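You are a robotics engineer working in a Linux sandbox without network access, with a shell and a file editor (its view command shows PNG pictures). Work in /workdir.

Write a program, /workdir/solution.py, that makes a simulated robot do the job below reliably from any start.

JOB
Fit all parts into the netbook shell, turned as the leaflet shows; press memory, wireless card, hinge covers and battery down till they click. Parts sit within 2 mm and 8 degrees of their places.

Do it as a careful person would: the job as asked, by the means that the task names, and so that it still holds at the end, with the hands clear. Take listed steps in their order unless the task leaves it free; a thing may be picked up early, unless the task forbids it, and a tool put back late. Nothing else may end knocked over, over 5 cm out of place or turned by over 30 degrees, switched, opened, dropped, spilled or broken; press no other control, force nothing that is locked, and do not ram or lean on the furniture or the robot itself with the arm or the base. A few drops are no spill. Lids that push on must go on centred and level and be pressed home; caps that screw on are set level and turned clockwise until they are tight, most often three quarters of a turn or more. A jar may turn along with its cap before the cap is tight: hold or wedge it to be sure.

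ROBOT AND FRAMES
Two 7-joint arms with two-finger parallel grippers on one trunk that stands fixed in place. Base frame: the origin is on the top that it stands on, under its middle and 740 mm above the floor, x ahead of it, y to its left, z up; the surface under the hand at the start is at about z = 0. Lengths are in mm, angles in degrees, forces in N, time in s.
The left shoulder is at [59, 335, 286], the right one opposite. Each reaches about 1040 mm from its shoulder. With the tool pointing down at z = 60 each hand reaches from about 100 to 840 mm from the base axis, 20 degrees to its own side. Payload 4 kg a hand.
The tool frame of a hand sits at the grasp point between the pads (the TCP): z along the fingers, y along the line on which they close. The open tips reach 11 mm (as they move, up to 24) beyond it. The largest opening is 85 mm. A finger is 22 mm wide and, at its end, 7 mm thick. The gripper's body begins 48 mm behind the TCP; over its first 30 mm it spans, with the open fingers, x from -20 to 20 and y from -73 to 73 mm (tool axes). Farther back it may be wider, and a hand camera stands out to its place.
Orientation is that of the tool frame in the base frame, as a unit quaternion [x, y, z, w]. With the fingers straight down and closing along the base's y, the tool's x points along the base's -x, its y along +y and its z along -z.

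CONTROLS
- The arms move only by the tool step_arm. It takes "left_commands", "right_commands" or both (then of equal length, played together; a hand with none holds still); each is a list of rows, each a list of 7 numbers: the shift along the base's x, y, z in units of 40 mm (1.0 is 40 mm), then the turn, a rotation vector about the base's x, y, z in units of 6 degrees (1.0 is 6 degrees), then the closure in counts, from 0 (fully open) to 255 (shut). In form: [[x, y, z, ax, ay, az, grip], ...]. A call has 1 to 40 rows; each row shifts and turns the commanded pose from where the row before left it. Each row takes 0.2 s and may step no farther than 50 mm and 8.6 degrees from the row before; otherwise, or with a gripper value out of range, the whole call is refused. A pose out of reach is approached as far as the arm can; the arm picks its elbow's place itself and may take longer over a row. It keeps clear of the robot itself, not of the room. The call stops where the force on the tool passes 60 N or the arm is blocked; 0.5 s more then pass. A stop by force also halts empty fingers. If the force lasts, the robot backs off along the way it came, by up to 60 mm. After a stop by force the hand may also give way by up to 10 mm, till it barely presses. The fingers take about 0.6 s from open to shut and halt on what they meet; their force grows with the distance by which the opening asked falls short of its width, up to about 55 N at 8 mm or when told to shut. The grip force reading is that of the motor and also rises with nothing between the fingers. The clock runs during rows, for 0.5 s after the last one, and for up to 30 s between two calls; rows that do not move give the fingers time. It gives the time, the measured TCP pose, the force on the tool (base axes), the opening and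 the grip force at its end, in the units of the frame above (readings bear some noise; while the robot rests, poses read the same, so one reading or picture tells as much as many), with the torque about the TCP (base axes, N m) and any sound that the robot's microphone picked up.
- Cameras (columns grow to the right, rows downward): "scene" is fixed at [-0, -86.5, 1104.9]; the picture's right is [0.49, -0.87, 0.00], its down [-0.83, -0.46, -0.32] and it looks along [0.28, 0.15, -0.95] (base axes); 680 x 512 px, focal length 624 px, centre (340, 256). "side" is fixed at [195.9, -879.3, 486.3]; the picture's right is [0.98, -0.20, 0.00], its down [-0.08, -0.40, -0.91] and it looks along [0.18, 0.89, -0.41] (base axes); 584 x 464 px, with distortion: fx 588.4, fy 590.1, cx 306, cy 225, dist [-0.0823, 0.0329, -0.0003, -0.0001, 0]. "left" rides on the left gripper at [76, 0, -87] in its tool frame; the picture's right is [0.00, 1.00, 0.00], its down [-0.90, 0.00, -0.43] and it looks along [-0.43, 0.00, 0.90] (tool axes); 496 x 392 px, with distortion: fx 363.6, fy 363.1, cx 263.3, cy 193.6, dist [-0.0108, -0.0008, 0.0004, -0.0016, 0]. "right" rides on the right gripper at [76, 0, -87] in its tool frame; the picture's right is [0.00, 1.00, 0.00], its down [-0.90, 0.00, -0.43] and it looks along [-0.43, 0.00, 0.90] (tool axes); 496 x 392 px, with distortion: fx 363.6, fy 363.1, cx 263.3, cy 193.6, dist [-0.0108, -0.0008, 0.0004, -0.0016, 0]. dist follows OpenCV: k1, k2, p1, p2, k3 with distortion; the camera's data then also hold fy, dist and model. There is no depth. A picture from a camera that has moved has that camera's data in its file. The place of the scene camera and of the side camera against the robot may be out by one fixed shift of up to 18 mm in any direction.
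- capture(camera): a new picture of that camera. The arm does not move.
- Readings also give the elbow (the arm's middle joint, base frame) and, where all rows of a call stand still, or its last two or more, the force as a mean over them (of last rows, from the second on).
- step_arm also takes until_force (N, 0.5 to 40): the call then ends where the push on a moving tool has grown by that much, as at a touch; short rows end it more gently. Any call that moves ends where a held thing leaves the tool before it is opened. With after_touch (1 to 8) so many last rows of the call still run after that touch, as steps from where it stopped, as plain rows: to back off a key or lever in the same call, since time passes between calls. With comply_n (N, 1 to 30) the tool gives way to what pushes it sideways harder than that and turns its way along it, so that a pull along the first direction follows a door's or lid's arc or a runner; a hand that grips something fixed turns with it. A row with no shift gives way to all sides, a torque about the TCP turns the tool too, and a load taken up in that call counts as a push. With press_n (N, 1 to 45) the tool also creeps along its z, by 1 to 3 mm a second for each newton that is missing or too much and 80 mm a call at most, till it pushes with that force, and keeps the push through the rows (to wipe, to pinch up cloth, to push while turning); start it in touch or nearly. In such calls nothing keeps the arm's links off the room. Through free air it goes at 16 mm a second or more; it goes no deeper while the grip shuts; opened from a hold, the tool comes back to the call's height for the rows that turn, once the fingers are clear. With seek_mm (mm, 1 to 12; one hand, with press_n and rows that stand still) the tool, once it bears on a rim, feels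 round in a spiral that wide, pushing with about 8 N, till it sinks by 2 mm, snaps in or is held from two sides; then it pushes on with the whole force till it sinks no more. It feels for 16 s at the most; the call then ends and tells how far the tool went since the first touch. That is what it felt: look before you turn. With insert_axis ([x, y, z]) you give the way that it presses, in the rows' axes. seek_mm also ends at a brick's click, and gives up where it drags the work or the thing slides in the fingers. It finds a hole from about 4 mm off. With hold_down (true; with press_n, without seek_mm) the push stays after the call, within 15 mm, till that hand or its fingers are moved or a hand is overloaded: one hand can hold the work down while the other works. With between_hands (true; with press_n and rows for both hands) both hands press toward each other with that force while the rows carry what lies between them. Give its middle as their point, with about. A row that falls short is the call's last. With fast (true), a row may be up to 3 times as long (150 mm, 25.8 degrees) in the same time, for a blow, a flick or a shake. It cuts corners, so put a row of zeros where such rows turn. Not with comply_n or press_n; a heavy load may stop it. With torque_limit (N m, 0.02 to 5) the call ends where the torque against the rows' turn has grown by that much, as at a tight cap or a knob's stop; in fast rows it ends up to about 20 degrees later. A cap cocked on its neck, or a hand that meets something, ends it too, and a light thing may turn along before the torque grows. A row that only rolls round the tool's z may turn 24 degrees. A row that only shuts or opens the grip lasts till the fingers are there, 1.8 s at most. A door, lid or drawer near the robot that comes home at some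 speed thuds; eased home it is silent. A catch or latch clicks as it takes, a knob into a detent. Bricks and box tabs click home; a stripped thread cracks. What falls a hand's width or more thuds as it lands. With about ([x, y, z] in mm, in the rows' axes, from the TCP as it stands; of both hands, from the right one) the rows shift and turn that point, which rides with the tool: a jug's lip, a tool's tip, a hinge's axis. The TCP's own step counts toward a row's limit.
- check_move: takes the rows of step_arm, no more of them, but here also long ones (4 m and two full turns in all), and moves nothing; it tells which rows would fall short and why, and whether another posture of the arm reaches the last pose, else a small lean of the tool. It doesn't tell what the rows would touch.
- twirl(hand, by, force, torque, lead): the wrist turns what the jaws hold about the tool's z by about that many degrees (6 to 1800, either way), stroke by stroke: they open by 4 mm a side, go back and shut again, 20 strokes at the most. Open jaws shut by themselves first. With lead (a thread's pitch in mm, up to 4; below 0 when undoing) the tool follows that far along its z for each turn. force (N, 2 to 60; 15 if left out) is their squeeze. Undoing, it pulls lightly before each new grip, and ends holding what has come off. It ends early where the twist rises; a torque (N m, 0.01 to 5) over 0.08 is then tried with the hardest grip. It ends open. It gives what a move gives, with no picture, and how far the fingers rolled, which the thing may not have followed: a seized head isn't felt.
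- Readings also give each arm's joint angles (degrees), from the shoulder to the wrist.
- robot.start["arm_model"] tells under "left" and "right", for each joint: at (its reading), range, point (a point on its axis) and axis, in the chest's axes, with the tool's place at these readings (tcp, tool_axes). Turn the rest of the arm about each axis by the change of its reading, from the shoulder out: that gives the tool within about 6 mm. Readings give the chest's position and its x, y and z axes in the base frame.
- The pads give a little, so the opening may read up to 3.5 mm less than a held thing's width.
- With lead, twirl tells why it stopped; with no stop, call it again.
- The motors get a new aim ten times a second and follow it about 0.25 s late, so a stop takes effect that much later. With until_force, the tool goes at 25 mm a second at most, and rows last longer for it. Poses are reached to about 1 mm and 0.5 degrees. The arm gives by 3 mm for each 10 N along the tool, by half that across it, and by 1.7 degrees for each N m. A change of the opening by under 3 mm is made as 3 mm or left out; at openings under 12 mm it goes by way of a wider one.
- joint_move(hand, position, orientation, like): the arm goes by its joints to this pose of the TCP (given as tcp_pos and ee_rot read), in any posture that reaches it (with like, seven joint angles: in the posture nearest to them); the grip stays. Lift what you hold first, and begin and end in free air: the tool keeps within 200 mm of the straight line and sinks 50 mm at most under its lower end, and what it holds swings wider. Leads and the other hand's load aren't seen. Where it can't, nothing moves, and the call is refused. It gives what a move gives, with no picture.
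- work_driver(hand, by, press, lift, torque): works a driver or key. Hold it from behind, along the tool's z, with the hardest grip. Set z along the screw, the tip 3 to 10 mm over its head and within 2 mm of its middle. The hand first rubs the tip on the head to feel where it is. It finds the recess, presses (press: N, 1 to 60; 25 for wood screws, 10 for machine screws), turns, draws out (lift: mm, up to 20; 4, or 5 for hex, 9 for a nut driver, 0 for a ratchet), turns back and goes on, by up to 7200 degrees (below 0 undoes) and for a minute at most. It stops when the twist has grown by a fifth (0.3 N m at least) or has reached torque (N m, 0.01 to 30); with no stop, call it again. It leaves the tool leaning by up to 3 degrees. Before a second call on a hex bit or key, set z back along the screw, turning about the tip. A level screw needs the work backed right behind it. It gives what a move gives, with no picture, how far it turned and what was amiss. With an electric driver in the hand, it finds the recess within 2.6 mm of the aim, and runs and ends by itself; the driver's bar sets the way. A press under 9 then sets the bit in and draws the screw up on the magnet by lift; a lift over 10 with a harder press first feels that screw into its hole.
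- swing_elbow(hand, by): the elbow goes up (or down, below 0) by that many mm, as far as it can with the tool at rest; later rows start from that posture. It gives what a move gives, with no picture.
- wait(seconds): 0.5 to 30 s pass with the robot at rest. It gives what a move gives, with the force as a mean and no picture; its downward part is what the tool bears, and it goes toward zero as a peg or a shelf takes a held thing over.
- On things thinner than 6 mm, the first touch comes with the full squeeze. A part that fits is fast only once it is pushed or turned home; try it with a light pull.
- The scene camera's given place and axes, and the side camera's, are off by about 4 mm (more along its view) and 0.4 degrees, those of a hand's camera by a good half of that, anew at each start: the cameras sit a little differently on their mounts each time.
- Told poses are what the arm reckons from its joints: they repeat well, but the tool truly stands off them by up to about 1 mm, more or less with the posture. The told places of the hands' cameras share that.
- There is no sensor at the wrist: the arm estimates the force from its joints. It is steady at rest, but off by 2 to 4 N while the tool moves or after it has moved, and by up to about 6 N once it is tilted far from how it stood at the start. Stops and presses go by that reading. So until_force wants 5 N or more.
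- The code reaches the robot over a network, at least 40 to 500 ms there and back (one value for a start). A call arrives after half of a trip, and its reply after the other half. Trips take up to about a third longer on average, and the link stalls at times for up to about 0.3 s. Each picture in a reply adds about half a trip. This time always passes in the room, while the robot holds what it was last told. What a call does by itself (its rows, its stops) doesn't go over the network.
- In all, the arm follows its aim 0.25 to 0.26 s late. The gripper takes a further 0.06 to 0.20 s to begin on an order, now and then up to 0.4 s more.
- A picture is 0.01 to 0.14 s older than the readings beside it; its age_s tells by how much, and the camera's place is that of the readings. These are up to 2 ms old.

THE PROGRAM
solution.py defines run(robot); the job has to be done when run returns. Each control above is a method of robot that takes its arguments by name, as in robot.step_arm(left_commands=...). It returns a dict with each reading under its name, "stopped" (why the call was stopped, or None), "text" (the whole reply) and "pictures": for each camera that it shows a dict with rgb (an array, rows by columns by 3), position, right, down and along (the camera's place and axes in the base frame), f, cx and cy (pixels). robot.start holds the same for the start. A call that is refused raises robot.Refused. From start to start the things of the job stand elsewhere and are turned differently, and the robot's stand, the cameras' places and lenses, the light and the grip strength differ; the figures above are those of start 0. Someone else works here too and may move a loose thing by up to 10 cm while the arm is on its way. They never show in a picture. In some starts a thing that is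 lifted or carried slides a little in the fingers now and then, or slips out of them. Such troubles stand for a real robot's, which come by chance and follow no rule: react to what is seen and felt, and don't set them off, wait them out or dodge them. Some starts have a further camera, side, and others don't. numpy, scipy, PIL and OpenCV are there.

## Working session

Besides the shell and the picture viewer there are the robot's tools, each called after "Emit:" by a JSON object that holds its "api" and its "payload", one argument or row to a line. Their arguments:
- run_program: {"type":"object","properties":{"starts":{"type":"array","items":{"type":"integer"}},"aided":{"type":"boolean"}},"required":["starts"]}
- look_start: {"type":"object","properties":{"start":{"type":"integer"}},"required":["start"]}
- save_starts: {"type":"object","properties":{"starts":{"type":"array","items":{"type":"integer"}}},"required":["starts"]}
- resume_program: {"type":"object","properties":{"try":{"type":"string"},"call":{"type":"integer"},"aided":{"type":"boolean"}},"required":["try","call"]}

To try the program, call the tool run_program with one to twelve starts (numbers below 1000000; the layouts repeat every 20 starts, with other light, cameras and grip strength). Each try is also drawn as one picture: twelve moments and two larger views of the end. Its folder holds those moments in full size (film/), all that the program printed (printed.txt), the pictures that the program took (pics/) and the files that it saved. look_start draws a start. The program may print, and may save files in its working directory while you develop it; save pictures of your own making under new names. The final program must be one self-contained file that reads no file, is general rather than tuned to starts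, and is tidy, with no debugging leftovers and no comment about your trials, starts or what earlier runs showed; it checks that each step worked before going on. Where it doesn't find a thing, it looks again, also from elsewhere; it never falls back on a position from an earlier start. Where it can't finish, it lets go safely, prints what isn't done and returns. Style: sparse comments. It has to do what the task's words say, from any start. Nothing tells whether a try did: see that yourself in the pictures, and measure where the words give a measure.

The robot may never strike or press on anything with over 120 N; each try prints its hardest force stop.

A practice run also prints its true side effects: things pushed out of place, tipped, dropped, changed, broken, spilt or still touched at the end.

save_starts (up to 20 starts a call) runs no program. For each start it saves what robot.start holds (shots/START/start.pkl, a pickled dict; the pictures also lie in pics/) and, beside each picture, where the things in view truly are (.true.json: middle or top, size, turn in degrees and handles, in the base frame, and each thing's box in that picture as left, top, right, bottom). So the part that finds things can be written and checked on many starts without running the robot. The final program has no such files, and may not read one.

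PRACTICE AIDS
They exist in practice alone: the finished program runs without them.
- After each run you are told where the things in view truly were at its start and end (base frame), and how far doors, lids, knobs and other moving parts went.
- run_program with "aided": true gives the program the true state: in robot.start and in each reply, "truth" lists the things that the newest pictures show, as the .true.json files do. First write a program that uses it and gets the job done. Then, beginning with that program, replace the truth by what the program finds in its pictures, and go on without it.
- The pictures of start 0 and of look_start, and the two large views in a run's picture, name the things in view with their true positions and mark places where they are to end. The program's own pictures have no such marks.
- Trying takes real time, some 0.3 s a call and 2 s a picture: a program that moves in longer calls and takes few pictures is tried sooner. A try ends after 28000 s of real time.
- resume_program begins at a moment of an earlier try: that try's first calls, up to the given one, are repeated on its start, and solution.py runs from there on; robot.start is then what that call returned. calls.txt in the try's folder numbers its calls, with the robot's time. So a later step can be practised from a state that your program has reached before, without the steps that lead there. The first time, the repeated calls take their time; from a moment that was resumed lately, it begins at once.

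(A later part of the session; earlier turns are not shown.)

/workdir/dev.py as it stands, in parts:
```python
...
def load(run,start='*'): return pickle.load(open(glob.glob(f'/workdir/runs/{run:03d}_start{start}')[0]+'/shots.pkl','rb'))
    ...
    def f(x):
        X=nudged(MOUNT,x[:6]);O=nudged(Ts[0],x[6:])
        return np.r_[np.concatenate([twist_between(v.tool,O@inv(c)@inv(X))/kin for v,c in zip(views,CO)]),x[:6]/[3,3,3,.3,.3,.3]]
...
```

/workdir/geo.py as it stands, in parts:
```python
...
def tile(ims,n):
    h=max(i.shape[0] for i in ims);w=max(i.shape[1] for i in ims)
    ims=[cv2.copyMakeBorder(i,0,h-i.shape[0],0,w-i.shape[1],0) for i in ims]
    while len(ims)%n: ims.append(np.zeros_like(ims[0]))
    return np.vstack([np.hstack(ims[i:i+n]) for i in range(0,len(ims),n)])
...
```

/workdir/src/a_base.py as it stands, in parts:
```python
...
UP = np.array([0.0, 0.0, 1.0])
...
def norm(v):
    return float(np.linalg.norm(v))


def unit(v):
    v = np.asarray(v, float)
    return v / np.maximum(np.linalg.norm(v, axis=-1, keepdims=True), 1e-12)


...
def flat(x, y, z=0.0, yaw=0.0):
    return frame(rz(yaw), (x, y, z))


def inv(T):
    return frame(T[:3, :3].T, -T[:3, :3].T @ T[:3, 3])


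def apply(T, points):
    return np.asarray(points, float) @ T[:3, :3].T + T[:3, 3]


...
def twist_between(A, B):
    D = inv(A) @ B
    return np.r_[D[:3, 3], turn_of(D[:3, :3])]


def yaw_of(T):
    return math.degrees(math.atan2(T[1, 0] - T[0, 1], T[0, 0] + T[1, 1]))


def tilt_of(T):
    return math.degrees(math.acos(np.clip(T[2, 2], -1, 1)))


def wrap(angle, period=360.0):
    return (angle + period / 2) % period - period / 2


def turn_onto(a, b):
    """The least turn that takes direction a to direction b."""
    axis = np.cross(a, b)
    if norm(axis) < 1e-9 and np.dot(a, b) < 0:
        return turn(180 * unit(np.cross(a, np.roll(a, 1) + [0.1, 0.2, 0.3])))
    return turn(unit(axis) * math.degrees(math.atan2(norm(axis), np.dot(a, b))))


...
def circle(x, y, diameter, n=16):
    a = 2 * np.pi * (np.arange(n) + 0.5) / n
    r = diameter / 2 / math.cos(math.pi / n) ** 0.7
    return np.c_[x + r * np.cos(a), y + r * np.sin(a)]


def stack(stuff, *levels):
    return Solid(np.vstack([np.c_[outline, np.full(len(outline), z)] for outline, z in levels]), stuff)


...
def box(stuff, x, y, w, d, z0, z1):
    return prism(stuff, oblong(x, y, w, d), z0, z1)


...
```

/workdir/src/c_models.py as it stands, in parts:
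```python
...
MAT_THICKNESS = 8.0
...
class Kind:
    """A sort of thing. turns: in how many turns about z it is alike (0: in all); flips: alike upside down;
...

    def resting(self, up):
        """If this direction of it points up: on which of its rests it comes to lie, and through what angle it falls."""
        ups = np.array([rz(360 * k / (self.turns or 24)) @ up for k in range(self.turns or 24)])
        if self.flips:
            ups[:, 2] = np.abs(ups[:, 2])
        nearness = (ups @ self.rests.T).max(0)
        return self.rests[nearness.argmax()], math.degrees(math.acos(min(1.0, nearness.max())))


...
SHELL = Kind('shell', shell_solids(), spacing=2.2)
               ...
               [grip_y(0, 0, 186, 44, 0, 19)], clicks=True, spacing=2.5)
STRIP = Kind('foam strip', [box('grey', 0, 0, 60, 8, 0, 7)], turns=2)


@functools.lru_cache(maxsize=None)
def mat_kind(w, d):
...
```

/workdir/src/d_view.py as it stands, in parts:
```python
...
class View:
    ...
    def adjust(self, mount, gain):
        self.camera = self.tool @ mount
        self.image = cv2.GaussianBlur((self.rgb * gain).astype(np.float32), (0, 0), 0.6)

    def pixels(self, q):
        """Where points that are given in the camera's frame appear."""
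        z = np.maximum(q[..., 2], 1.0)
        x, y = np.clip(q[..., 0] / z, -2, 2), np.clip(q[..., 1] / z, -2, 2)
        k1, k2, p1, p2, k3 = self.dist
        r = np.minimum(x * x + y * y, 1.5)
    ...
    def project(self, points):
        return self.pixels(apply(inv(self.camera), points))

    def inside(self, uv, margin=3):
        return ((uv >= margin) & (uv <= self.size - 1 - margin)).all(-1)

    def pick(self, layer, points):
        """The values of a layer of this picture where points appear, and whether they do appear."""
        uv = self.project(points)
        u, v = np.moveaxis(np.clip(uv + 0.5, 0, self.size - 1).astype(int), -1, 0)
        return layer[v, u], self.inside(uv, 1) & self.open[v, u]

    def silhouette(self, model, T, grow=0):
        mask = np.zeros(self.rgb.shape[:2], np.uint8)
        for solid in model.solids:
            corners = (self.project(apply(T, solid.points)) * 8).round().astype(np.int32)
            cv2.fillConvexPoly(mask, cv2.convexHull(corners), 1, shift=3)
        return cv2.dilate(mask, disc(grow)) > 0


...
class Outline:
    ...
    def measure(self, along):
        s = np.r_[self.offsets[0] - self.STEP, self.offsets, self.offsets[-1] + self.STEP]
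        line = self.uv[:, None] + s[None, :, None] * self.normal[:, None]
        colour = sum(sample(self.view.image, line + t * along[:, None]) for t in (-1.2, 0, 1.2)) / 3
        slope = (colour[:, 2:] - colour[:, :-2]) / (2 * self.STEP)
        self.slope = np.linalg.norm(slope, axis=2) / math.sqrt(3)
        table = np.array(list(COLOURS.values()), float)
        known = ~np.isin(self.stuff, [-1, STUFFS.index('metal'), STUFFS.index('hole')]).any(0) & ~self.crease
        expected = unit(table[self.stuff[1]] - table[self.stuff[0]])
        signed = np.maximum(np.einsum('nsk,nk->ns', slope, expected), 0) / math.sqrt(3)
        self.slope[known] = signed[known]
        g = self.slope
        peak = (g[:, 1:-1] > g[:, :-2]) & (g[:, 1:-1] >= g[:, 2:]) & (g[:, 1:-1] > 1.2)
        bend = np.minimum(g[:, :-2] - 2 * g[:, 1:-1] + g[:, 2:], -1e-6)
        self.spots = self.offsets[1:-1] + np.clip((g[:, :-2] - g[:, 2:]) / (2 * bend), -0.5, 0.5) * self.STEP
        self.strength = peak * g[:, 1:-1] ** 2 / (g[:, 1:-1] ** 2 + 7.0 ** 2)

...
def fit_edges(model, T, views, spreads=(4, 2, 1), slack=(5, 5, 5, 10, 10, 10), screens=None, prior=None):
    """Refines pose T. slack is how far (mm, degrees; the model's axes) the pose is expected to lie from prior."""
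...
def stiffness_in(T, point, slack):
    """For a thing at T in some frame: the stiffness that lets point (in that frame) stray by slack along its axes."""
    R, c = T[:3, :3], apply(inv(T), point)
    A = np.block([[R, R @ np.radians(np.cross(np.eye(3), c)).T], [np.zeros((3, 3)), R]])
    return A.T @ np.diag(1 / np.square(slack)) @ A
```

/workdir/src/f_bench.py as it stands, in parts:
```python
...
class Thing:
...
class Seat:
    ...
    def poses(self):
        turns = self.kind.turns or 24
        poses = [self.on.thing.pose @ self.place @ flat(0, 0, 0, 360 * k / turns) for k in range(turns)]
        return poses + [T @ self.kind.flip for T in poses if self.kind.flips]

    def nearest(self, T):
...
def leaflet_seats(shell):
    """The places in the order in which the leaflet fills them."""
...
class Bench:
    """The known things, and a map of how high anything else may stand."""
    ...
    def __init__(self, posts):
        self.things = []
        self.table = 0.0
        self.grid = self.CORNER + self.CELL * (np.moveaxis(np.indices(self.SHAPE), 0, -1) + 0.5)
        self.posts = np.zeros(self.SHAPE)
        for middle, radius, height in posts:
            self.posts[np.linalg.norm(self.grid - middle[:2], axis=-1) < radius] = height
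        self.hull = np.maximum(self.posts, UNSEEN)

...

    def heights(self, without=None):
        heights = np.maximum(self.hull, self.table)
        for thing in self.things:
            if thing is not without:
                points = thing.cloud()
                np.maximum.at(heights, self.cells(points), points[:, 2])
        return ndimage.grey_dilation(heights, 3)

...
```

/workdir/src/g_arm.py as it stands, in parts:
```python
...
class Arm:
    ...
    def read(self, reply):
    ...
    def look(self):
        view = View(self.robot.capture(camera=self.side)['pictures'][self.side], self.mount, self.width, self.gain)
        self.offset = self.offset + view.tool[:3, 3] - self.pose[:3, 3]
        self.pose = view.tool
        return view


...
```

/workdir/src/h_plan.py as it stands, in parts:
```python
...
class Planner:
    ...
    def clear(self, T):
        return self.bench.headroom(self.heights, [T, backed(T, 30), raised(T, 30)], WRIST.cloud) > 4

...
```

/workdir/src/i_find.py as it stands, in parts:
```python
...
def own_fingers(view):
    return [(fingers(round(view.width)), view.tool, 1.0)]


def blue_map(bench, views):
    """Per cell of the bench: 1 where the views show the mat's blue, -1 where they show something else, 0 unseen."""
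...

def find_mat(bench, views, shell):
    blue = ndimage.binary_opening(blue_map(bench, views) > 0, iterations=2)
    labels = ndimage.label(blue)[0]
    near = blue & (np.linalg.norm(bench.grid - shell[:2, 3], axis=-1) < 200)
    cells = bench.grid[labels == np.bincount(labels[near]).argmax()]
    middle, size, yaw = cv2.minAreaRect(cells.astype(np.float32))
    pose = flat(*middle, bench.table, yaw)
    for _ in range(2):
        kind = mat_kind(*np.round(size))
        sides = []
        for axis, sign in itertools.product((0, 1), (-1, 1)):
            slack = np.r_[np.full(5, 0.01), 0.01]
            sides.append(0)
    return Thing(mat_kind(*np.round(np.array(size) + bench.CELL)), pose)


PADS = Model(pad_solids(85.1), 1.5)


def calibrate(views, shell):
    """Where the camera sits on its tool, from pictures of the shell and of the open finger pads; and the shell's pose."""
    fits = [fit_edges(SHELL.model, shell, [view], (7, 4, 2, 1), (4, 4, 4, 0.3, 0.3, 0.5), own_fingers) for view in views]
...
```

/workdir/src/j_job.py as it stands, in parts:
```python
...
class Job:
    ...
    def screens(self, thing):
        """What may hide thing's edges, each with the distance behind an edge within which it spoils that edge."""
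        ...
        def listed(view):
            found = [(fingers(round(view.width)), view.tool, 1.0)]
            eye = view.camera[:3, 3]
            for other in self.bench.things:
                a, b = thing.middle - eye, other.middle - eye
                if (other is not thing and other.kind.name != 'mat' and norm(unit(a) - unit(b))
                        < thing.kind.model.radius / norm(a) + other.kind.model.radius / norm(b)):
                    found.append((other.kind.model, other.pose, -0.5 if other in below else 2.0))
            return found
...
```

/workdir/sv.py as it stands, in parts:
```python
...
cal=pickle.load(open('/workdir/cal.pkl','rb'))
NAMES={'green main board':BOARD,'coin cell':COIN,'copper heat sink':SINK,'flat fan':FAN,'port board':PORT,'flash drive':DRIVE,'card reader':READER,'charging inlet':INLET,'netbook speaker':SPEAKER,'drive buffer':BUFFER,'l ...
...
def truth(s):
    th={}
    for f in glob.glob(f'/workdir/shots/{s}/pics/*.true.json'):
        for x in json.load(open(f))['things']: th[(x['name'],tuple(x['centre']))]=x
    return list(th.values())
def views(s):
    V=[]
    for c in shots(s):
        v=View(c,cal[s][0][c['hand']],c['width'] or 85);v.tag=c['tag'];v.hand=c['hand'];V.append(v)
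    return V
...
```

View /workdir/v/a.png

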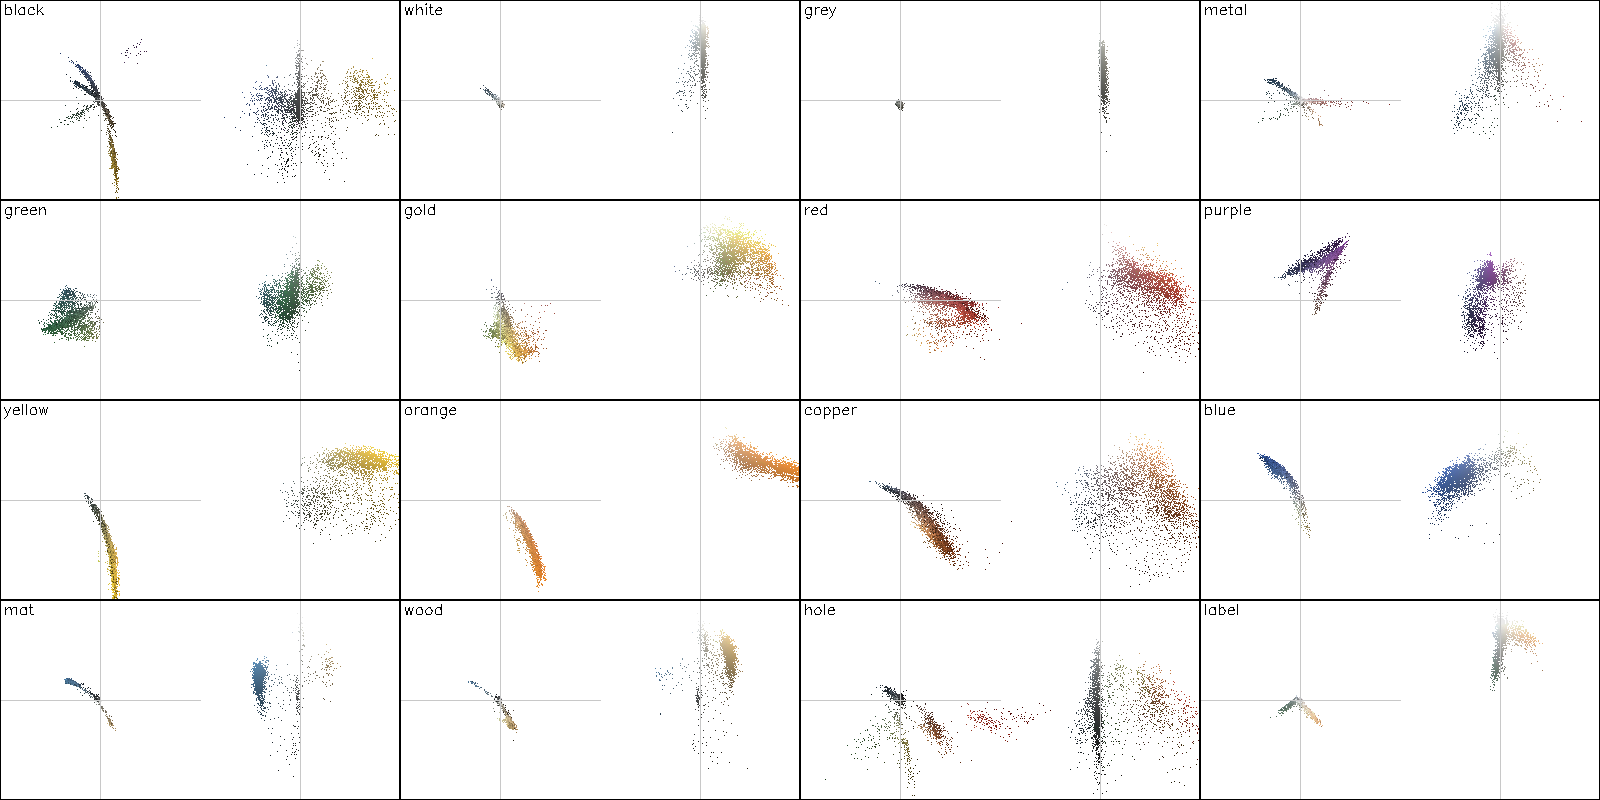

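```bash
cd /workdir
cat > src/b_stuff.py <<'EOF'

# ---------------------------------------------------------------- what the things look like

# Per stuff: its colour, and how much its brightness and its saturation vary.
LOOKS = {
    'black': ((60, 60, 60), 0.22, 0), 'white': ((207, 207, 199), 0.2, 0), 'grey': ((105, 105, 102), 0.22, 0),
    'metal': ((185, 186, 187), 0.3, 0), 'green': ((55, 102, 66), 0.25, 0.25), 'gold': ((212, 183, 95), 0.25, 0.2),
    'red': ((168, 62, 54), 0.27, 0.25), 'purple': ((122, 70, 142), 0.27, 0.2), 'yellow': ((212, 176, 58), 0.27, 0.2),
    'orange': ((216, 132, 54), 0.25, 0.2), 'copper': ((135, 77, 43), 0.4, 0.22), 'blue': ((70, 98, 160), 0.27, 0.2),
    'mat': ((75, 112, 142), 0.3, 0.06), 'wood': ((184, 162, 121), 0.3, 0.06), 'hole': ((45, 45, 45), 0.3, 0),
    'label': ((215, 214, 207), 0.2, 0), 'print': ((130, 130, 128), 0.4, 0),
}
STUFFS = list(LOOKS)
COLOURS = np.array([look[0] for look in LOOKS.values()], float)
TONE_LOW, TONE_STEP, TONE_BINS = np.array([2.6, -1.0, -1.5]), np.array([0.1, 0.02, 0.02]), (32, 128, 128)


def tone_of(rgb):
    """Brightness, redness and blueness, all as logarithms."""
    r, g, b = np.moveaxis(np.log(rgb + 10), -1, 0)
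    return np.stack([(r + g + b) / 3, r - g, b - g], -1)


def tone_code(rgb):
    bins = ((tone_of(rgb) - TONE_LOW) / TONE_STEP).astype(np.int32)
    return np.ravel_multi_index(np.moveaxis(bins, -1, 0), TONE_BINS, mode='clip').astype(np.int32)


def likeness_of(colour, shading, fading):
    """Per tone code, from 0 to 1: how much it looks like this stuff."""
    light, red, blue = np.ix_(*[low + step * (np.arange(n) + 0.5) for low, step, n in zip(TONE_LOW, TONE_STEP, TONE_BINS)])
    usual = tone_of(np.array(colour))[0]
    shaded = tone_of((np.exp(light[..., None]) - 10) / (np.exp(usual) - 10) * colour)
    red, blue = red - shaded[..., 1], blue - shaded[..., 2]
    hue, strength = np.arctan2(shaded[..., 2], shaded[..., 1]), np.hypot(shaded[..., 1], shaded[..., 2])
    grain = 0.018 + 1.3 / np.exp(light)
    far = (((light - usual) / np.where(light < usual, 1.5 * shading, shading)) ** 2
           + ((red * np.cos(hue) + blue * np.sin(hue)) / (grain + fading * strength)) ** 2
           + ((blue * np.cos(hue) - red * np.sin(hue)) / (grain + 0.35 * fading * strength)) ** 2)
    return (1 / (1 + (far / 6) ** 2)).astype(np.float16).ravel()


LIKENESS = np.array([likeness_of(*look) for look in LOOKS.values()])
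EOF
python3 - <<'EOF'
p='/workdir/src/d_view.py';s=open(p).read()
s=s.replace("""        table = np.array(list(COLOURS.values()), float)
""","").replace("unit(table[self.stuff[1]] - table[self.stuff[0]])","unit(COLOURS[self.stuff[1]] - COLOURS[self.stuff[0]])")
s=s.replace("""(0, 0), 0.6)

""","""(0, 0), 0.6)
        self.code = tone_code(self.image)

    def like(self, stuffs):
        return LIKENESS[stuffs[0]][self.code] if len(stuffs) == 1 else np.max([self.like([s]) for s in stuffs], 0)

""",1)
open(p,'w').write(s)
p='/workdir/sv.py';s=open(p).read()
s=s.replace("c['width'] or 85);v.tag","c['width'] or 85,gains[s,int(c['hand']=='left')]);v.tag").replace("NAMES={","gains=pickle.load(open('/workdir/gains.pkl','rb'))\nNAMES={")
open(p,'w').write(s)
EOF
cat > s5.py <<'EOF'
from sv import *
ims=[]
for s,k in ((2,6),(2,14),(7,6),(13,6),(14,14),(15,15)):
    v=views(s)[k];g=v.like([STUFFS.index('mat'),STUFFS.index('wood')]).astype(np.float32)
    ims.append(v.image[:,:,::-1].clip(0,255).astype(np.uint8))
    ims.append(np.dstack([v.like([STUFFS.index('black')]),g,v.like([STUFFS.index('metal')])]).astype(np.float32).__mul__(255).astype(np.uint8))
cv2.imwrite('v/a.png',cv2.resize(tile(ims,4),None,fx=.8,fy=.8,interpolation=cv2.INTER_AREA))
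EOF
python3 s5.py
```

```text
(no output)
```

View /workdir/v/a.png

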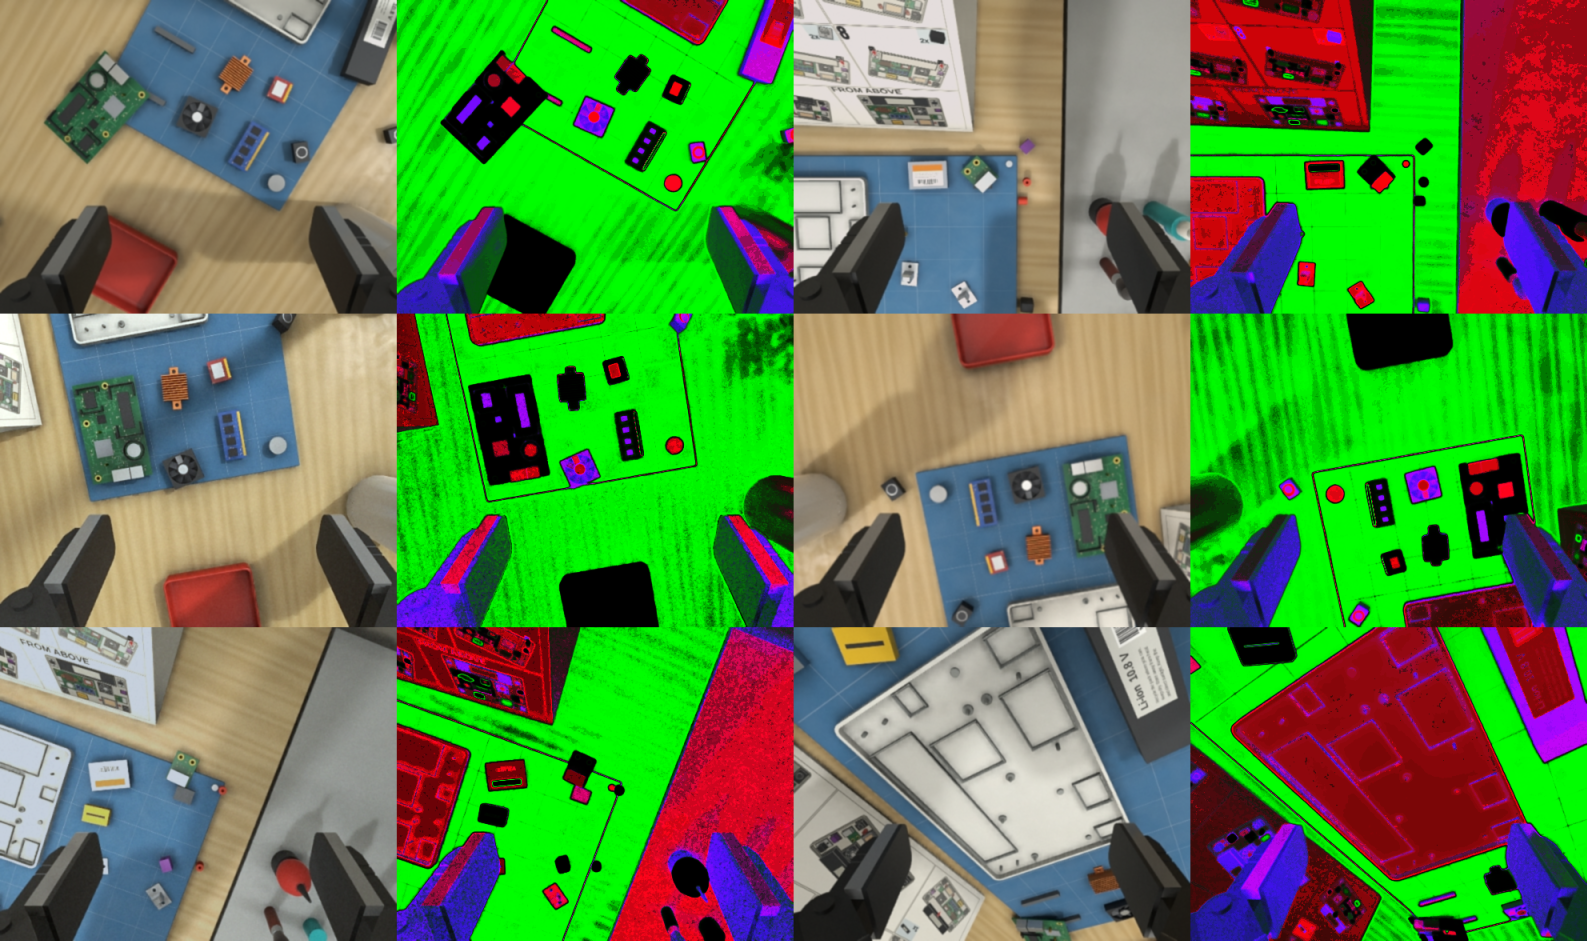

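```bash
cd /workdir && python3 - <<'EOF'
p='/workdir/src/b_stuff.py';s=open(p).read()
s=s.replace("'mat': ((75, 112, 142), 0.3, 0.06), 'wood': ((184, 162, 121), 0.3, 0.06)","'mat': ((75, 112, 142), 0.3, 0.09), 'wood': ((184, 162, 123), 0.3, 0.15)")
s=s.replace("grain = 0.018 + 1.3","grain = 0.02 + 1.3").replace("0.35 * fading","0.3 * fading")
open(p,'w').write(s)
p='/workdir/src/d_view.py';s=open(p).read()
s=s.replace("""        self.code = tone_code(self.image)

    def like(self, stuffs):
        return LIKENESS[stuffs[0]][self.code] if len(stuffs) == 1 else np.max([self.like([s]) for s in stuffs], 0)
""","""        glaring = (self.rgb.max(-1) > 248) & (self.rgb.min(-1) > 215)
        self.code = tone_code(np.where(glaring[..., None], COLOURS[STUFFS.index('label')], self.image))
""")
s=s.replace('''    def pick(self, layer, points):
        """The values of a layer of this picture where points appear, and whether they do appear."""
        uv = self.project(points)
        u, v = np.moveaxis(np.clip(uv + 0.5, 0, self.size - 1).astype(int), -1, 0)
        return layer[v, u], self.inside(uv, 1) & self.open[v, u]
''','''    def place(self, uv):
        """The rows and columns of these pixels, and whether the room is to be seen there."""
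        u, v = np.moveaxis(np.clip(uv + 0.5, 0, self.size - 1).astype(int), -1, 0)
        return (v, u), self.inside(uv, 1) & self.open[v, u]

    def pick(self, layer, points):
        at, shown = self.place(self.project(points))
        return layer[at], shown

    def shows(self, point, radius):
        ring = point + np.c_[circle(0, 0, 2 * radius, 8), np.zeros(8)]
        return self.place(self.project(np.vstack([ring, point])))[1].mean()

    def account(self, things):
        """Notes for each pixel how well the table and these things account for its colour."""
        self.known = LIKENESS[STUFFS.index('wood')][self.code].astype(np.float32)
        for thing in things:
            mask = self.silhouette(thing.kind.model, thing.pose, 2)
            like = LIKENESS[np.ix_(np.unique(thing.kind.model.stuffs), self.code[mask])].max(0)
            self.known[mask] = np.maximum(self.known[mask], like)

    def news(self, stuffs, at):
        """How much better these stuffs would account for these pixels."""
        return LIKENESS[stuffs, self.code[at]] - self.known[at]
''')
s=s.replace('''        mask = np.zeros(self.rgb.shape[:2], np.uint8)
        for solid in model.solids:
            corners = (self.project(apply(T, solid.points)) * 8).round().astype(np.int32)
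            cv2.fillConvexPoly(mask, cv2.convexHull(corners), 1, shift=3)
''','''        mask = np.zeros(self.rgb.shape[:2], np.uint8)
        corners = (self.project(apply(T, model.corners)) * 8).round().astype(np.int32)
        for outline in np.split(corners, np.cumsum([len(solid.points) for solid in model.solids])[:-1]):
            cv2.fillConvexPoly(mask, cv2.convexHull(outline), 1, shift=3)
''')
open(p,'w').write(s)
p='/workdir/src/c_models.py';s=open(p).read()
s=s[:s.index("STRIP = Kind(")]+'''STRIP = Kind('foam strip', [box('grey', 0, 0, 60, 8, 0, 7)], turns=2)
PAD = Kind('foam pad', [box('grey', 0, 0, 20, 24, 0, 7)], turns=2)
MAT = Kind('mat', [box('mat', 0, 0, 700, 310, 0, MAT_THICKNESS)], turns=2, spacing=3)
'''
open(p,'w').write(s)
p='/workdir/src/j_job.py';s=open(p).read()
s=s.replace("other.kind.name != 'mat'","other.kind is not MAT");open(p,'w').write(s)
p='/workdir/src/i_find.py';s=open(p).read()
old=s[s.index("def find_mat"):s.index("PADS = ")]
new='''def find_mat(bench, views, shell):
    blue = ndimage.binary_opening(blue_map(bench, views) > 0, iterations=2)
    labels = ndimage.label(ndimage.binary_dilation(blue, iterations=3))[0] * blue
    near = blue & (np.linalg.norm(bench.grid - shell[:2, 3], axis=-1) < 200)
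    cells = bench.grid[labels == np.bincount(labels[near]).argmax()]
    middle, size, yaw = cv2.minAreaRect(cells.astype(np.float32))
    pose = flat(*middle, bench.table, yaw + 90 * (size[0] < size[1]))
    if pose[:2, 1] @ shell[:2, 1] < 0:
        pose = pose @ flat(0, 0, 0, 180)
    return fit_edges(MAT.model, pose, views, (8, 4, 2, 1), (8, 8, 0.01, 0.01, 0.01, 2), own_fingers).pose


def white_balance(views, shell):
    """The gain that gives the mat round the shell its usual colour."""
    ring = apply(shell, np.c_[np.vstack([circle(0, 0, d, 200) for d in (340, 400, 460, 520)]), np.zeros(800)])
    colours = np.vstack([colour[shown] for colour, shown in (view.pick(view.rgb, ring) for view in views)]).astype(float)
    blue = colours[colours[:, 1:].mean(1) > 1.35 * colours[:, 0] + 3]
    return COLOURS[STUFFS.index('mat')] / np.median(blue, 0)


'''
s=s.replace(old,new);open(p,'w').write(s)
EOF
cat > src/i_search.py <<'EOF'


# ---------------------------------------------------------------- finding parts

class Sighting:
    """A guess at a thing, with how well its colours and its edges agree with the pictures."""

    def __init__(self, kind, fit, views):
        self.kind, self.pose, self.edges, self.views = kind, fit.pose, fit.score, views
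        self.middle = apply(self.pose, kind.model.middle)
        self.judge()

    def judge(self):
        model = self.kind.model
        gained, area = colour_match(model, self.pose[None], self.views, 1500)
        self.colours = gained[0] / max(area[0], 1.0)
        spill = []
        for view in self.views:
            wide = max(4, round(4 * view.f[0] / norm(self.middle - view.camera[:3, 3])))
            at = np.nonzero(view.silhouette(model, self.pose, wide) & ~view.silhouette(model, self.pose, 1) & view.open)
            spill += list(np.maximum(view.news(np.bincount(model.skin_stuffs).argmax(), at), 0))
        self.spill = np.mean(spill or [0])
        rest, fall = self.kind.resting(self.pose[2, :3])
        self.quality = self.colours + self.edges - 1.5 * self.spill - 0.04 * (fall > 0.5) - 0.05 * (rest[2] < 0.9)
        self.merit = self.quality * (area[0] / len(self.views)) ** 0.2


def colour_match(model, poses, views, most):
    """Per pose: the area in which the model accounts for the pictures better than what is known, and its whole area."""
    step = max(1, len(model.skin) // most)
    points, normals, areas, stuffs = (a[::step] for a in (model.skin, model.normals, model.areas, model.skin_stuffs))
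    gained, area = np.zeros(len(poses)), np.zeros(len(poses))
    for view in views:
        A = inv(view.camera) @ poses
        R = A[:, :3, :3].transpose(0, 2, 1)
        facing = -np.einsum('mk,nk->nm', normals, unit(np.einsum('nkj,nj->nk', R, A[:, :3, 3])))
        at, shown = view.place(view.pixels(points @ R + A[:, None, :3, 3]))
        weight = np.maximum(facing, 0) * areas * step * shown
        gained += (weight * view.news(stuffs, at)).sum(1)
        area += weight.sum(1)
    return gained, area


def poses_from(kind, states, table):
    """A state is x, y, the lowest corner's height, the yaw, the tilt about x and y, and the number of the rest."""
    model = kind.model
    rests = np.array([turn_onto(rest, UP) for rest in kind.rests])[states[:, 6].astype(int)]
    tilts, yaws = (Rotation.from_rotvec(v, degrees=True) for v in (states[:, [4, 5, 5]] * [1, 1, 0], np.outer(states[:, 3], UP)))
    poses = np.tile(np.eye(4), (len(states), 1, 1))
    poses[:, :3, :3] = R = (tilts * yaws).as_matrix() @ rests
    poses[:, :2, 3] = states[:, :2] - (R @ model.middle)[:, :2]
    poses[:, 2, 3] = table + states[:, 2] - (R[:, 2] @ model.corners.T).min(1)
    return poses


def rough_poses(kind, spot, spread, views, table, rng):
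    """Poses near spot whose colours match well: half of them lying flat, half tilted, on each of the kind's rests."""
    n, kept, tries = 500, 6, 14
    tilt = 16 if kind.model.radius < 45 else 7
    groups = np.array(list(itertools.product(range(len(kind.rests)), (0, 1))))
    rest, tilted = np.repeat(groups, n, 0).T
    N = len(rest)
    states = np.c_[rng.normal(spot[:2], spread, (N, 2)), rng.choice([0, 8, 8, 15], N), rng.uniform(0, 360, N),
                   rng.normal(0, tilt, (N, 2)) * tilted[:, None], rest]
    scores = colour_match(kind.model, poses_from(kind, states, table), views, 120)[0]
    best = (np.argsort(-scores.reshape(-1, n))[:, :kept] + n * np.arange(len(groups))[:, None]).ravel()
    states, tilted = states[best], tilted[best]
    for scale in np.geomspace(1, 0.1, 11):
        steps = rng.normal(0, scale, (len(states), tries, 7)) * [spread / 2 + 1, spread / 2 + 1, 4, 14, tilt / 2, tilt / 2, 0]
        steps *= rng.random(steps.shape) < 0.6
        steps[:, :, 4:6] *= tilted[:, None, None]
        steps[:, 0] = 0
        trials = states[:, None] + steps
        trials[..., 2] = np.clip(trials[..., 2], 0, 32)
        trials[..., 4:6] = np.clip(trials[..., 4:6], -40, 40)
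        scores = colour_match(kind.model, poses_from(kind, trials.reshape(-1, 7), table), views, 260)[0].reshape(-1, tries)
        states, scores = trials[np.arange(len(states)), scores.argmax(1)], scores.max(1)
    poses, found = poses_from(kind, states, table), []
    for k in np.argsort(-scores):
        if scores[k] > 0.7 * scores.max() and not any(
                tilted[k] == t and kind.apart(poses[k], T) < 2.5 + kind.model.radius / 12 for T, t in found):
            found.append((poses[k], tilted[k]))
    return found


def best_views(views, spot, radius, most=4):
    """The views that show spot best, from sides that differ."""
    shown = {view: view.shows(spot, radius) for view in views}
    left, chosen = [view for view in views if shown[view] > 0.5], []

    def cost(view):
        way = spot - view.camera[:3, 3]
        alike = [max(0.0, 1 - norm(unit(way) - unit(spot - other.camera[:3, 3])) / 0.4) for other in chosen]
        return norm(way) / 250 + unit(way)[2] + sum(alike) - 2.5 * shown[view]

    while left and len(chosen) < most:
        chosen.append(min(left, key=cost))
        left.remove(chosen[-1])
    return chosen


def sightings(bench, kind, spot, spread, views, most):
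    """The likely poses of a thing of this kind near spot, best first."""
    found = []
    for T, tilted in rough_poses(kind, spot, spread, views, bench.table, bench.rng)[:most]:
        slack = stiffness_in(T, apply(T, kind.model.middle), (3, 3, 3, *[8 if tilted else 0.02] * 2, 8))
        fit = fit_edges(kind.model, T, views, (3, 1.5, 1), slack, bench.screens(kind, T))
        found.append(Sighting(kind, fit, views))
    return sorted(found, key=lambda sighting: -sighting.quality)


def likely_spots(bench, kind, views, count):
    """Places where the views show unaccounted colours in about the amounts that this kind has."""
    model = kind.model
    areas = np.bincount(model.skin_stuffs, model.areas * np.maximum(model.normals[:, 2], 0))
    stuffs = np.flatnonzero(areas > 0.04 * areas.sum())
    points = np.dstack([bench.grid, np.full(bench.SHAPE, bench.table + 6 + 0.7 * model.high[2])])
    news, seen = np.zeros((len(stuffs), *bench.SHAPE)), np.zeros(bench.SHAPE)
    for view in views:
        (v, u), shown = view.place(view.project(points))
        weight = unit(points[shown] - view.camera[:3, 3])[:, 2] ** 6
        news[:, shown] += weight * np.maximum(view.news(stuffs[:, None], (v[shown], u[shown])), 0)
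        seen[shown] += weight
    news /= seen + 0.1
    side = 2 * round(max(model.size[:2]) / 2 / bench.CELL) + 1
    inner, outer = (ndimage.uniform_filter(news, (1, n, n)) * (n * bench.CELL) ** 2 for n in (side, side + 6))
    around = (outer - inner).max(0) / (((side + 6) ** 2 - side ** 2) * bench.CELL ** 2)
    score = np.minimum(inner, areas[stuffs, None, None]).sum(0) / areas[stuffs].sum() * (1 - around) ** 2
    score = ndimage.uniform_filter(score, max(1, side // 3))
    spots = []
    while len(spots) < count and score.max() > 0.12:
        spots.append(points[np.unravel_index(score.argmax(), score.shape)])
        score[np.linalg.norm(points - spots[-1], axis=-1) < 0.8 * model.radius + 5] = 0
    return spots


def detect(bench, wanted, views):
    """Adds to the bench as many of the wanted kinds as the views show, the big ones first."""
    wanted = list(wanted)
    for least in (60, 19.5, 0):
        kinds = list(dict.fromkeys(kind for kind in wanted if kind.model.radius > least))
        if not kinds:
            continue
        for view in views:
            view.account(bench.things)
        found = []
        for kind in kinds:
            for spot in likely_spots(bench, kind, views, wanted.count(kind) + 3):
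                chosen = best_views(views, spot, 0.6 * kind.model.radius)
                if chosen:
                    found += sightings(bench, kind, spot, 3 + kind.model.radius / 7, chosen, 3)[:1]
        while found:
            best = max(found, key=lambda sighting: sighting.merit)
            found.remove(best)
            good = best.kind in wanted and best.quality > 0.6
            note('  seen' if good else '  not', best.kind.name, best.middle, 'c%.2f e%.2f s%.2f q%.2f' % (best.colours, best.edges, best.spill, best.quality), len(best.views))
            if good:
                wanted.remove(best.kind)
                bench.things.append(Thing(best.kind, best.pose))
                rivals = [s for s in found if norm(s.middle - best.middle) < s.kind.model.radius + best.kind.model.radius]
                for view in {view for rival in rivals for view in rival.views}:
                    view.account(bench.things)
                for rival in rivals:
                    rival.judge()
        wanted = [kind for kind in wanted if kind not in kinds]
EOF
python3 - <<'EOF'
p='/workdir/src/c_models.py';s=open(p).read()
s=s.replace('''    def resting(self, up):''','''    def alike(self):
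        """The moves after which it looks the same."""
        moves = [flat(0, 0, 0, 360 * k / (self.turns or 24)) for k in range(self.turns or 24)]
        return moves + [T @ self.flip for T in moves if self.flips]

    def apart(self, A, B):
        """How far its corners lie apart in two poses."""
        corners = np.array(list(itertools.product(*zip(self.model.low, self.model.high))))
        return min(np.linalg.norm(apply(A @ T, corners) - apply(B, corners), axis=1).max() for T in self.alike())

    def resting(self, up):''')
open(p,'w').write(s)
p='/workdir/src/f_bench.py';s=open(p).read()
s=s.replace('''        turns = self.kind.turns or 24
        poses = [self.on.thing.pose @ self.place @ flat(0, 0, 0, 360 * k / turns) for k in range(turns)]
        return poses + [T @ self.kind.flip for T in poses if self.kind.flips]
''','''        return [self.on.thing.pose @ self.place @ T for T in self.kind.alike()]
''')
s=s.replace('''        self.table = 0.0
''','''        self.table = 0.0
        self.rng = np.random.default_rng(0)
''')
s=s.replace('''    def heights(self, without=None):''','''    def screens(self, kind, pose, itself=None, below=()):
        """What may hide a thing's edges, each with the distance behind an edge within which it spoils that edge."""
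        def listed(view):
            found, eye = own_fingers(view), view.camera[:3, 3]
            for other in self.things:
                a, b = apply(pose, kind.model.middle) - eye, other.middle - eye
                if (other is not itself and other.kind is not MAT
                        and norm(unit(a) - unit(b)) < kind.model.radius / norm(a) + other.kind.model.radius / norm(b)):
                    found.append((other.kind.model, other.pose, -0.5 if other in below or other.kind is SHELL else 2.0))
            return found
        return listed

    def heights(self, without=None):''')
open(p,'w').write(s)
EOF
cat > s6.py <<'EOF'
from sv import *
import dev
LOG=[]
def note(*a): LOG.append(a)
dev.note=note
def work(s):
    t0=time.time();V=views(s);b=Bench([]);S=cal[s][1][0];LOG.clear()
    M=find_mat(b,[v for v in V if v.tag=='survey'],S);b.things=[Thing(SHELL,S),Thing(MAT,M)]
    wanted=[x.kind for x in leaflet_seats(None)]+[STRIP,STRIP,PAD]
    detect(b,wanted,V)
    out=['== %d mat %s t%.0f'%(s,twist_between(S,M)[[0,1,5]],time.time()-t0)]
    left=list(b.things[2:])
    for t in truth(s):
        k=NAMES[t['name']];c=[x for x in left if x.kind is k]
        x=min(c,key=lambda x:norm(x.middle-t['centre']),default=None)
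        if x is None or norm(x.middle-t['centre'])>15: out.append('  MISSING %s %s tilt %d'%(k.name,t['centre'],t['tilt']));continue
        left.remove(x);e=x.middle-t['centre'];dy=wrap(yaw_of(x.pose)-t['yaw'],360/k.turns) if k.turns else 0
        if norm(e)>3 or abs(tilt_of(x.pose)-t['tilt'])>6 and not(k.flips and tilt_of(x.pose)>170) or abs(dy)>6: out.append('  off %s %s yaw %.0f tilt %.0f/%d'%(k.name,e.round(1),dy,tilt_of(x.pose),t['tilt']))
    out.append('  rest: '+'; '.join('%s %s t%.0f'%(x.kind.name[-7:],x.middle.round(),tilt_of(x.pose)) for x in left))
    seen=[a for a in LOG if a[0]=='  seen'];nots=[a for a in LOG if a[0]=='  not']
    q=lambda a:float(a[3].split('q')[1])
    out.append('  weakest '+'; '.join('%s %s'%(a[1],a[3]) for a in sorted(seen,key=q)[:2])+' | best rejected '+'; '.join('%s %s %s'%(a[1],a[2].round(),a[3]) for a in sorted(nots,key=q)[-2:]))
    pickle.dump(([(x.kind.name,x.pose) for x in b.things],LOG),open(f'v/det{s}.pkl','wb'))
    return '\n'.join(out)
if __name__=='__main__':
    import multiprocessing as mp
    with mp.Pool(2) as p:
        for o in p.imap(work,[int(a) for a in sys.argv[1:]] or range(20)): print(o,flush=True)
EOF
export OMP_NUM_THREADS=1 OPENBLAS_NUM_THREADS=1; time python3 s6.py 0 2
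```

```text
== 0 mat [ -0.91 -31.25  -0.05] t53
  off coin cell [ 0.6  1.3 -2.7] yaw 0 tilt 11/0
  off card reader [-0.  -0.1 -0. ] yaw 84 tilt 180/0
  MISSING speaker [126.0, 272.0, 8.0] tilt 0
  off drive buffer [ 1.  -1.  -0.7] yaw 0 tilt 90/0
  MISSING hinge [483.0, 7.0, 14.0] tilt 34
  rest: battery [194.  46.  17.] t0; m strip [ -4. -35.  24.] t32; oam pad [ 439. -299.   11.] t0; e cover [127. 273.  13.] t8; e cover [304. 651.  13.] t13
  weakest foam strip c0.75 e0.39 s0.28 q0.68; hinge cover c0.67 e0.36 s0.16 q0.75 | best rejected coin cell [126. 277.   5.] c0.43 e0.48 s0.04 q0.84; foam pad [126. 275.   9.] c0.48 e0.54 s0.02 q0.98
== 2 mat [ -0.41 -32.3    0.19] t56
  off card reader [-0.2  0.4 -0.3] yaw 88 tilt 180/0
  MISSING speaker [79.0, 168.0, 8.0] tilt 0
  off drive buffer [-1.1  1.3 -1.3] yaw 0 tilt 90/0
  rest: battery [191.  44.  19.] t0; oam pad [ 78. 166.  15.] t23
  weakest drive buffer c0.48 e0.43 s0.01 q0.85; foam pad c0.48 e0.60 s0.02 q1.00 | best rejected heat sink [323. 212.  14.] c-0.03 e0.74 s0.00 q0.71; card reader [  75. -502.   19.] c0.92 e0.37 s0.27 q0.79
real	0m58.452s
user	1m34.557s
sys	0m4.572s
```

```bash
cd /workdir && cat >> sv.py <<'EOF'
def crop(v,p,r=30,n=200,gain=1.0):
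    c=v.project(np.array(p,float));R=r*v.f[0]/norm(p-v.camera[:3,3]);f=n/2/R
    im=(v.rgb*getattr(v,'g',1)*gain).clip(0,255).astype(np.uint8)[:,:,::-1]
    return cv2.warpAffine(np.ascontiguousarray(im),np.array([[f,0,n/2-f*c[0]],[0,f,n/2-f*c[1]]]),(n,n),flags=cv2.INTER_CUBIC)
EOF
sed -i "s/v.tag=c\['tag'\];/v.tag=c['tag'];v.g=gains[s,int(c['hand']=='left')];/" sv.py
cat > s7.py <<'EOF'
from sv import *
ims=[]
for s,spots in((0,[(126,272,8),(115,122,9),(137,-295,9),(483,7,14),(351,-198,14),(304,651,13),(419,213,12),(492,-363,7)]),(2,[(79,168,8)])):
    V=views(s)
    for p in spots:
        p=np.array(p,float);B=best_views(V,p,10)
        for v in (B+B+B+B)[:4]:
            ims.append(crop(v,p,n=190));u=v.project(p+[0,0,7]).astype(int)
        print(p,[v.image[tuple(v.project(p+[0,0,7]).astype(int)[::-1])].round() for v in B])
    print([a for a in pickle.load(open(f'v/det{s}.pkl','rb'))[1] if a[1] in('speaker','hinge cover','hinge')])
cv2.imwrite('v/a.png',tile(ims,8))
EOF
python3 s7.py
```

```text
[126. 272.   8.] [array([89., 89., 90.], dtype=float32), array([79., 81., 82.], dtype=float32), array([82., 82., 83.], dtype=float32), array([73., 73., 74.], dtype=float32)]
[115. 122.   9.] [array([81., 82., 81.], dtype=float32), array([79., 81., 81.], dtype=float32), array([72., 74., 73.], dtype=float32), array([63., 62., 63.], dtype=float32)]
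[ 137. -295.    9.] [array([34., 34., 33.], dtype=float32), array([54., 55., 55.], dtype=float32), array([33., 33., 31.], dtype=float32), array([52., 52., 53.], dtype=float32)]
[483.   7.  14.] [array([236., 238., 234.], dtype=float32), array([171., 174., 173.], dtype=float32), array([171., 173., 170.], dtype=float32), array([177., 176., 170.], dtype=float32)]
[ 351. -198.   14.] [array([85., 70., 29.], dtype=float32), array([88., 76., 40.], dtype=float32), array([92., 76., 35.], dtype=float32), array([165., 137.,  51.], dtype=float32)]
[304. 651.  13.] [array([54., 55., 56.], dtype=float32)]
[419. 213.  12.] [array([105., 110., 113.], dtype=float32), array([95., 98., 99.], dtype=float32), array([ 90.,  98., 104.], dtype=float32), array([ 96.,  99., 101.], dtype=float32)]
[ 492. -363.    7.] [array([88., 22., 12.], dtype=float32), array([65.,  6.,  3.], dtype=float32), array([77.,  9.,  5.], dtype=float32)]
[('  seen', 'hinge', array([ 274.21, -278.73,   17.55]), 'c0.69 e0.82 s0.00 q1.51', 4), ('  not', 'hinge', array([ 429.25, -212.91,   10.95]), 'c-0.15 e0.58 s0.00 q0.34', 4), ('  not', 'hinge', array([  55.36, -612.05,   15.68]), 'c0.71 e0.30 s0.46 q0.28', 1), ('  not', 'hinge', array([ 63.85, 392.22,  24.71]), 'c0.70 e0.03 s0.24 q0.28', 1), ('  not', 'hinge', array([335.68, 320.54,  18.24]), 'c-0.32 e0.26 s0.00 q-0.10', 4), ('  seen', 'speaker', array([44.62, 83.45,  6.99]), 'c0.34 e0.62 s0.03 q0.92', 3), ('  seen', 'hinge cover', array([126.88, 273.39,  12.66]), 'c0.43 e0.45 s0.02 q0.80', 4), ('  seen', 'hinge cover', array([304.04, 651.43,  13.48]), 'c0.67 e0.36 s0.16 q0.75', 1), ('  not', 'speaker', array([306.97, 717.67,  18.48]), 'c0.82 e0.27 s0.30 q0.54', 1), ('  not', 'speaker', array([301.86, 677.96,  42.49]), 'c0.83 e0.33 s0.38 q0.51', 1), ('  not', 'speaker',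 array([300.18, 696.72,  35.8 ]), 'c0.82 e0.38 s0.42 q0.48', 1), ('  not', 'speaker', array([301.7 , 702.39,  29.74]), 'c0.83 e0.37 s0.43 q0.46', 1), ('  not', 'hinge cover', array([305.89, 723.44,  13.56]), 'c0.82 e0.26 s0.46 q0.30', 1), ('  not', 'hinge cover', array([46.87, 83.67, 15.29]), 'c-0.20 e0.44 s0.00 q0.20', 3), ('  not', 'hinge cover', array([ 438.87, -300.74,   12.51]), 'c-0.14 e0.42 s0.00 q0.19', 4)]
[ 79. 168.   8.] [array([81., 80., 82.], dtype=float32), array([90., 91., 92.], dtype=float32), array([81., 81., 82.], dtype=float32), array([80., 80., 81.], dtype=float32)]
[('  seen', 'hinge', array([ 298.66, -189.6 ,   17.41]), 'c0.67 e0.80 s0.00 q1.47', 4), ('  seen', 'hinge', array([ 265.71, -270.57,   18.33]), 'c0.69 e0.73 s0.00 q1.43', 4), ('  not', 'hinge', array([ 442.58, -231.62,   25.61]), 'c-0.14 e0.40 s0.00 q0.26', 4), ('  not', 'hinge', array([ 731.71, -255.6 ,   22.64]), 'c0.64 e0.25 s0.53 q0.01', 1), ('  not', 'hinge', array([343.24, 290.77,  17.68]), 'c-0.29 e0.25 s0.00 q-0.09', 4), ('  seen', 'speaker', array([189.16, 259.96,  15.13]), 'c0.37 e0.64 s0.00 q1.01', 4), ('  not', 'speaker', array([302.44, 679.51,  39.27]), 'c0.85 e0.35 s0.37 q0.56', 1), ('  not', 'hinge cover', array([301.04, 648.07,  22.9 ]), 'c0.76 e0.24 s0.28 q0.54', 1), ('  not', 'speaker', array([307.11, 685.77,  31.95]), 'c0.80 e0.40 s0.45 q0.47', 1), ('  not', 'speaker', array([313.09, 699.75,  15.84]), 'c0.79 e0.37 s0.51 q0.35', 1), ('  not', 'hinge cover', array([ 77.64, 163.31,   8.35]), 'c-0.27 e0.60 s0.01 q0.28', 4), ('  not', 'hinge cover', array([-22.38, -19.12,  21.11]), 'c0.62 e0.24 s0.35 q0.24', 1), ('  not', 'hinge cover', array([186.26, 262.41,  13.53]), 'c-0.28 e0.48 s0.00 q0.16', 4), ('  not', 'speaker', array([-17.21, -19.09,  24.53]), 'c0.59 e0.20 s0.37 q0.14',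 1), ('  not', 'hinge cover', array([306.21, 699.36,  15.26]), 'c0.86 e0.19 s0.70 q-0.03', 1)]
```

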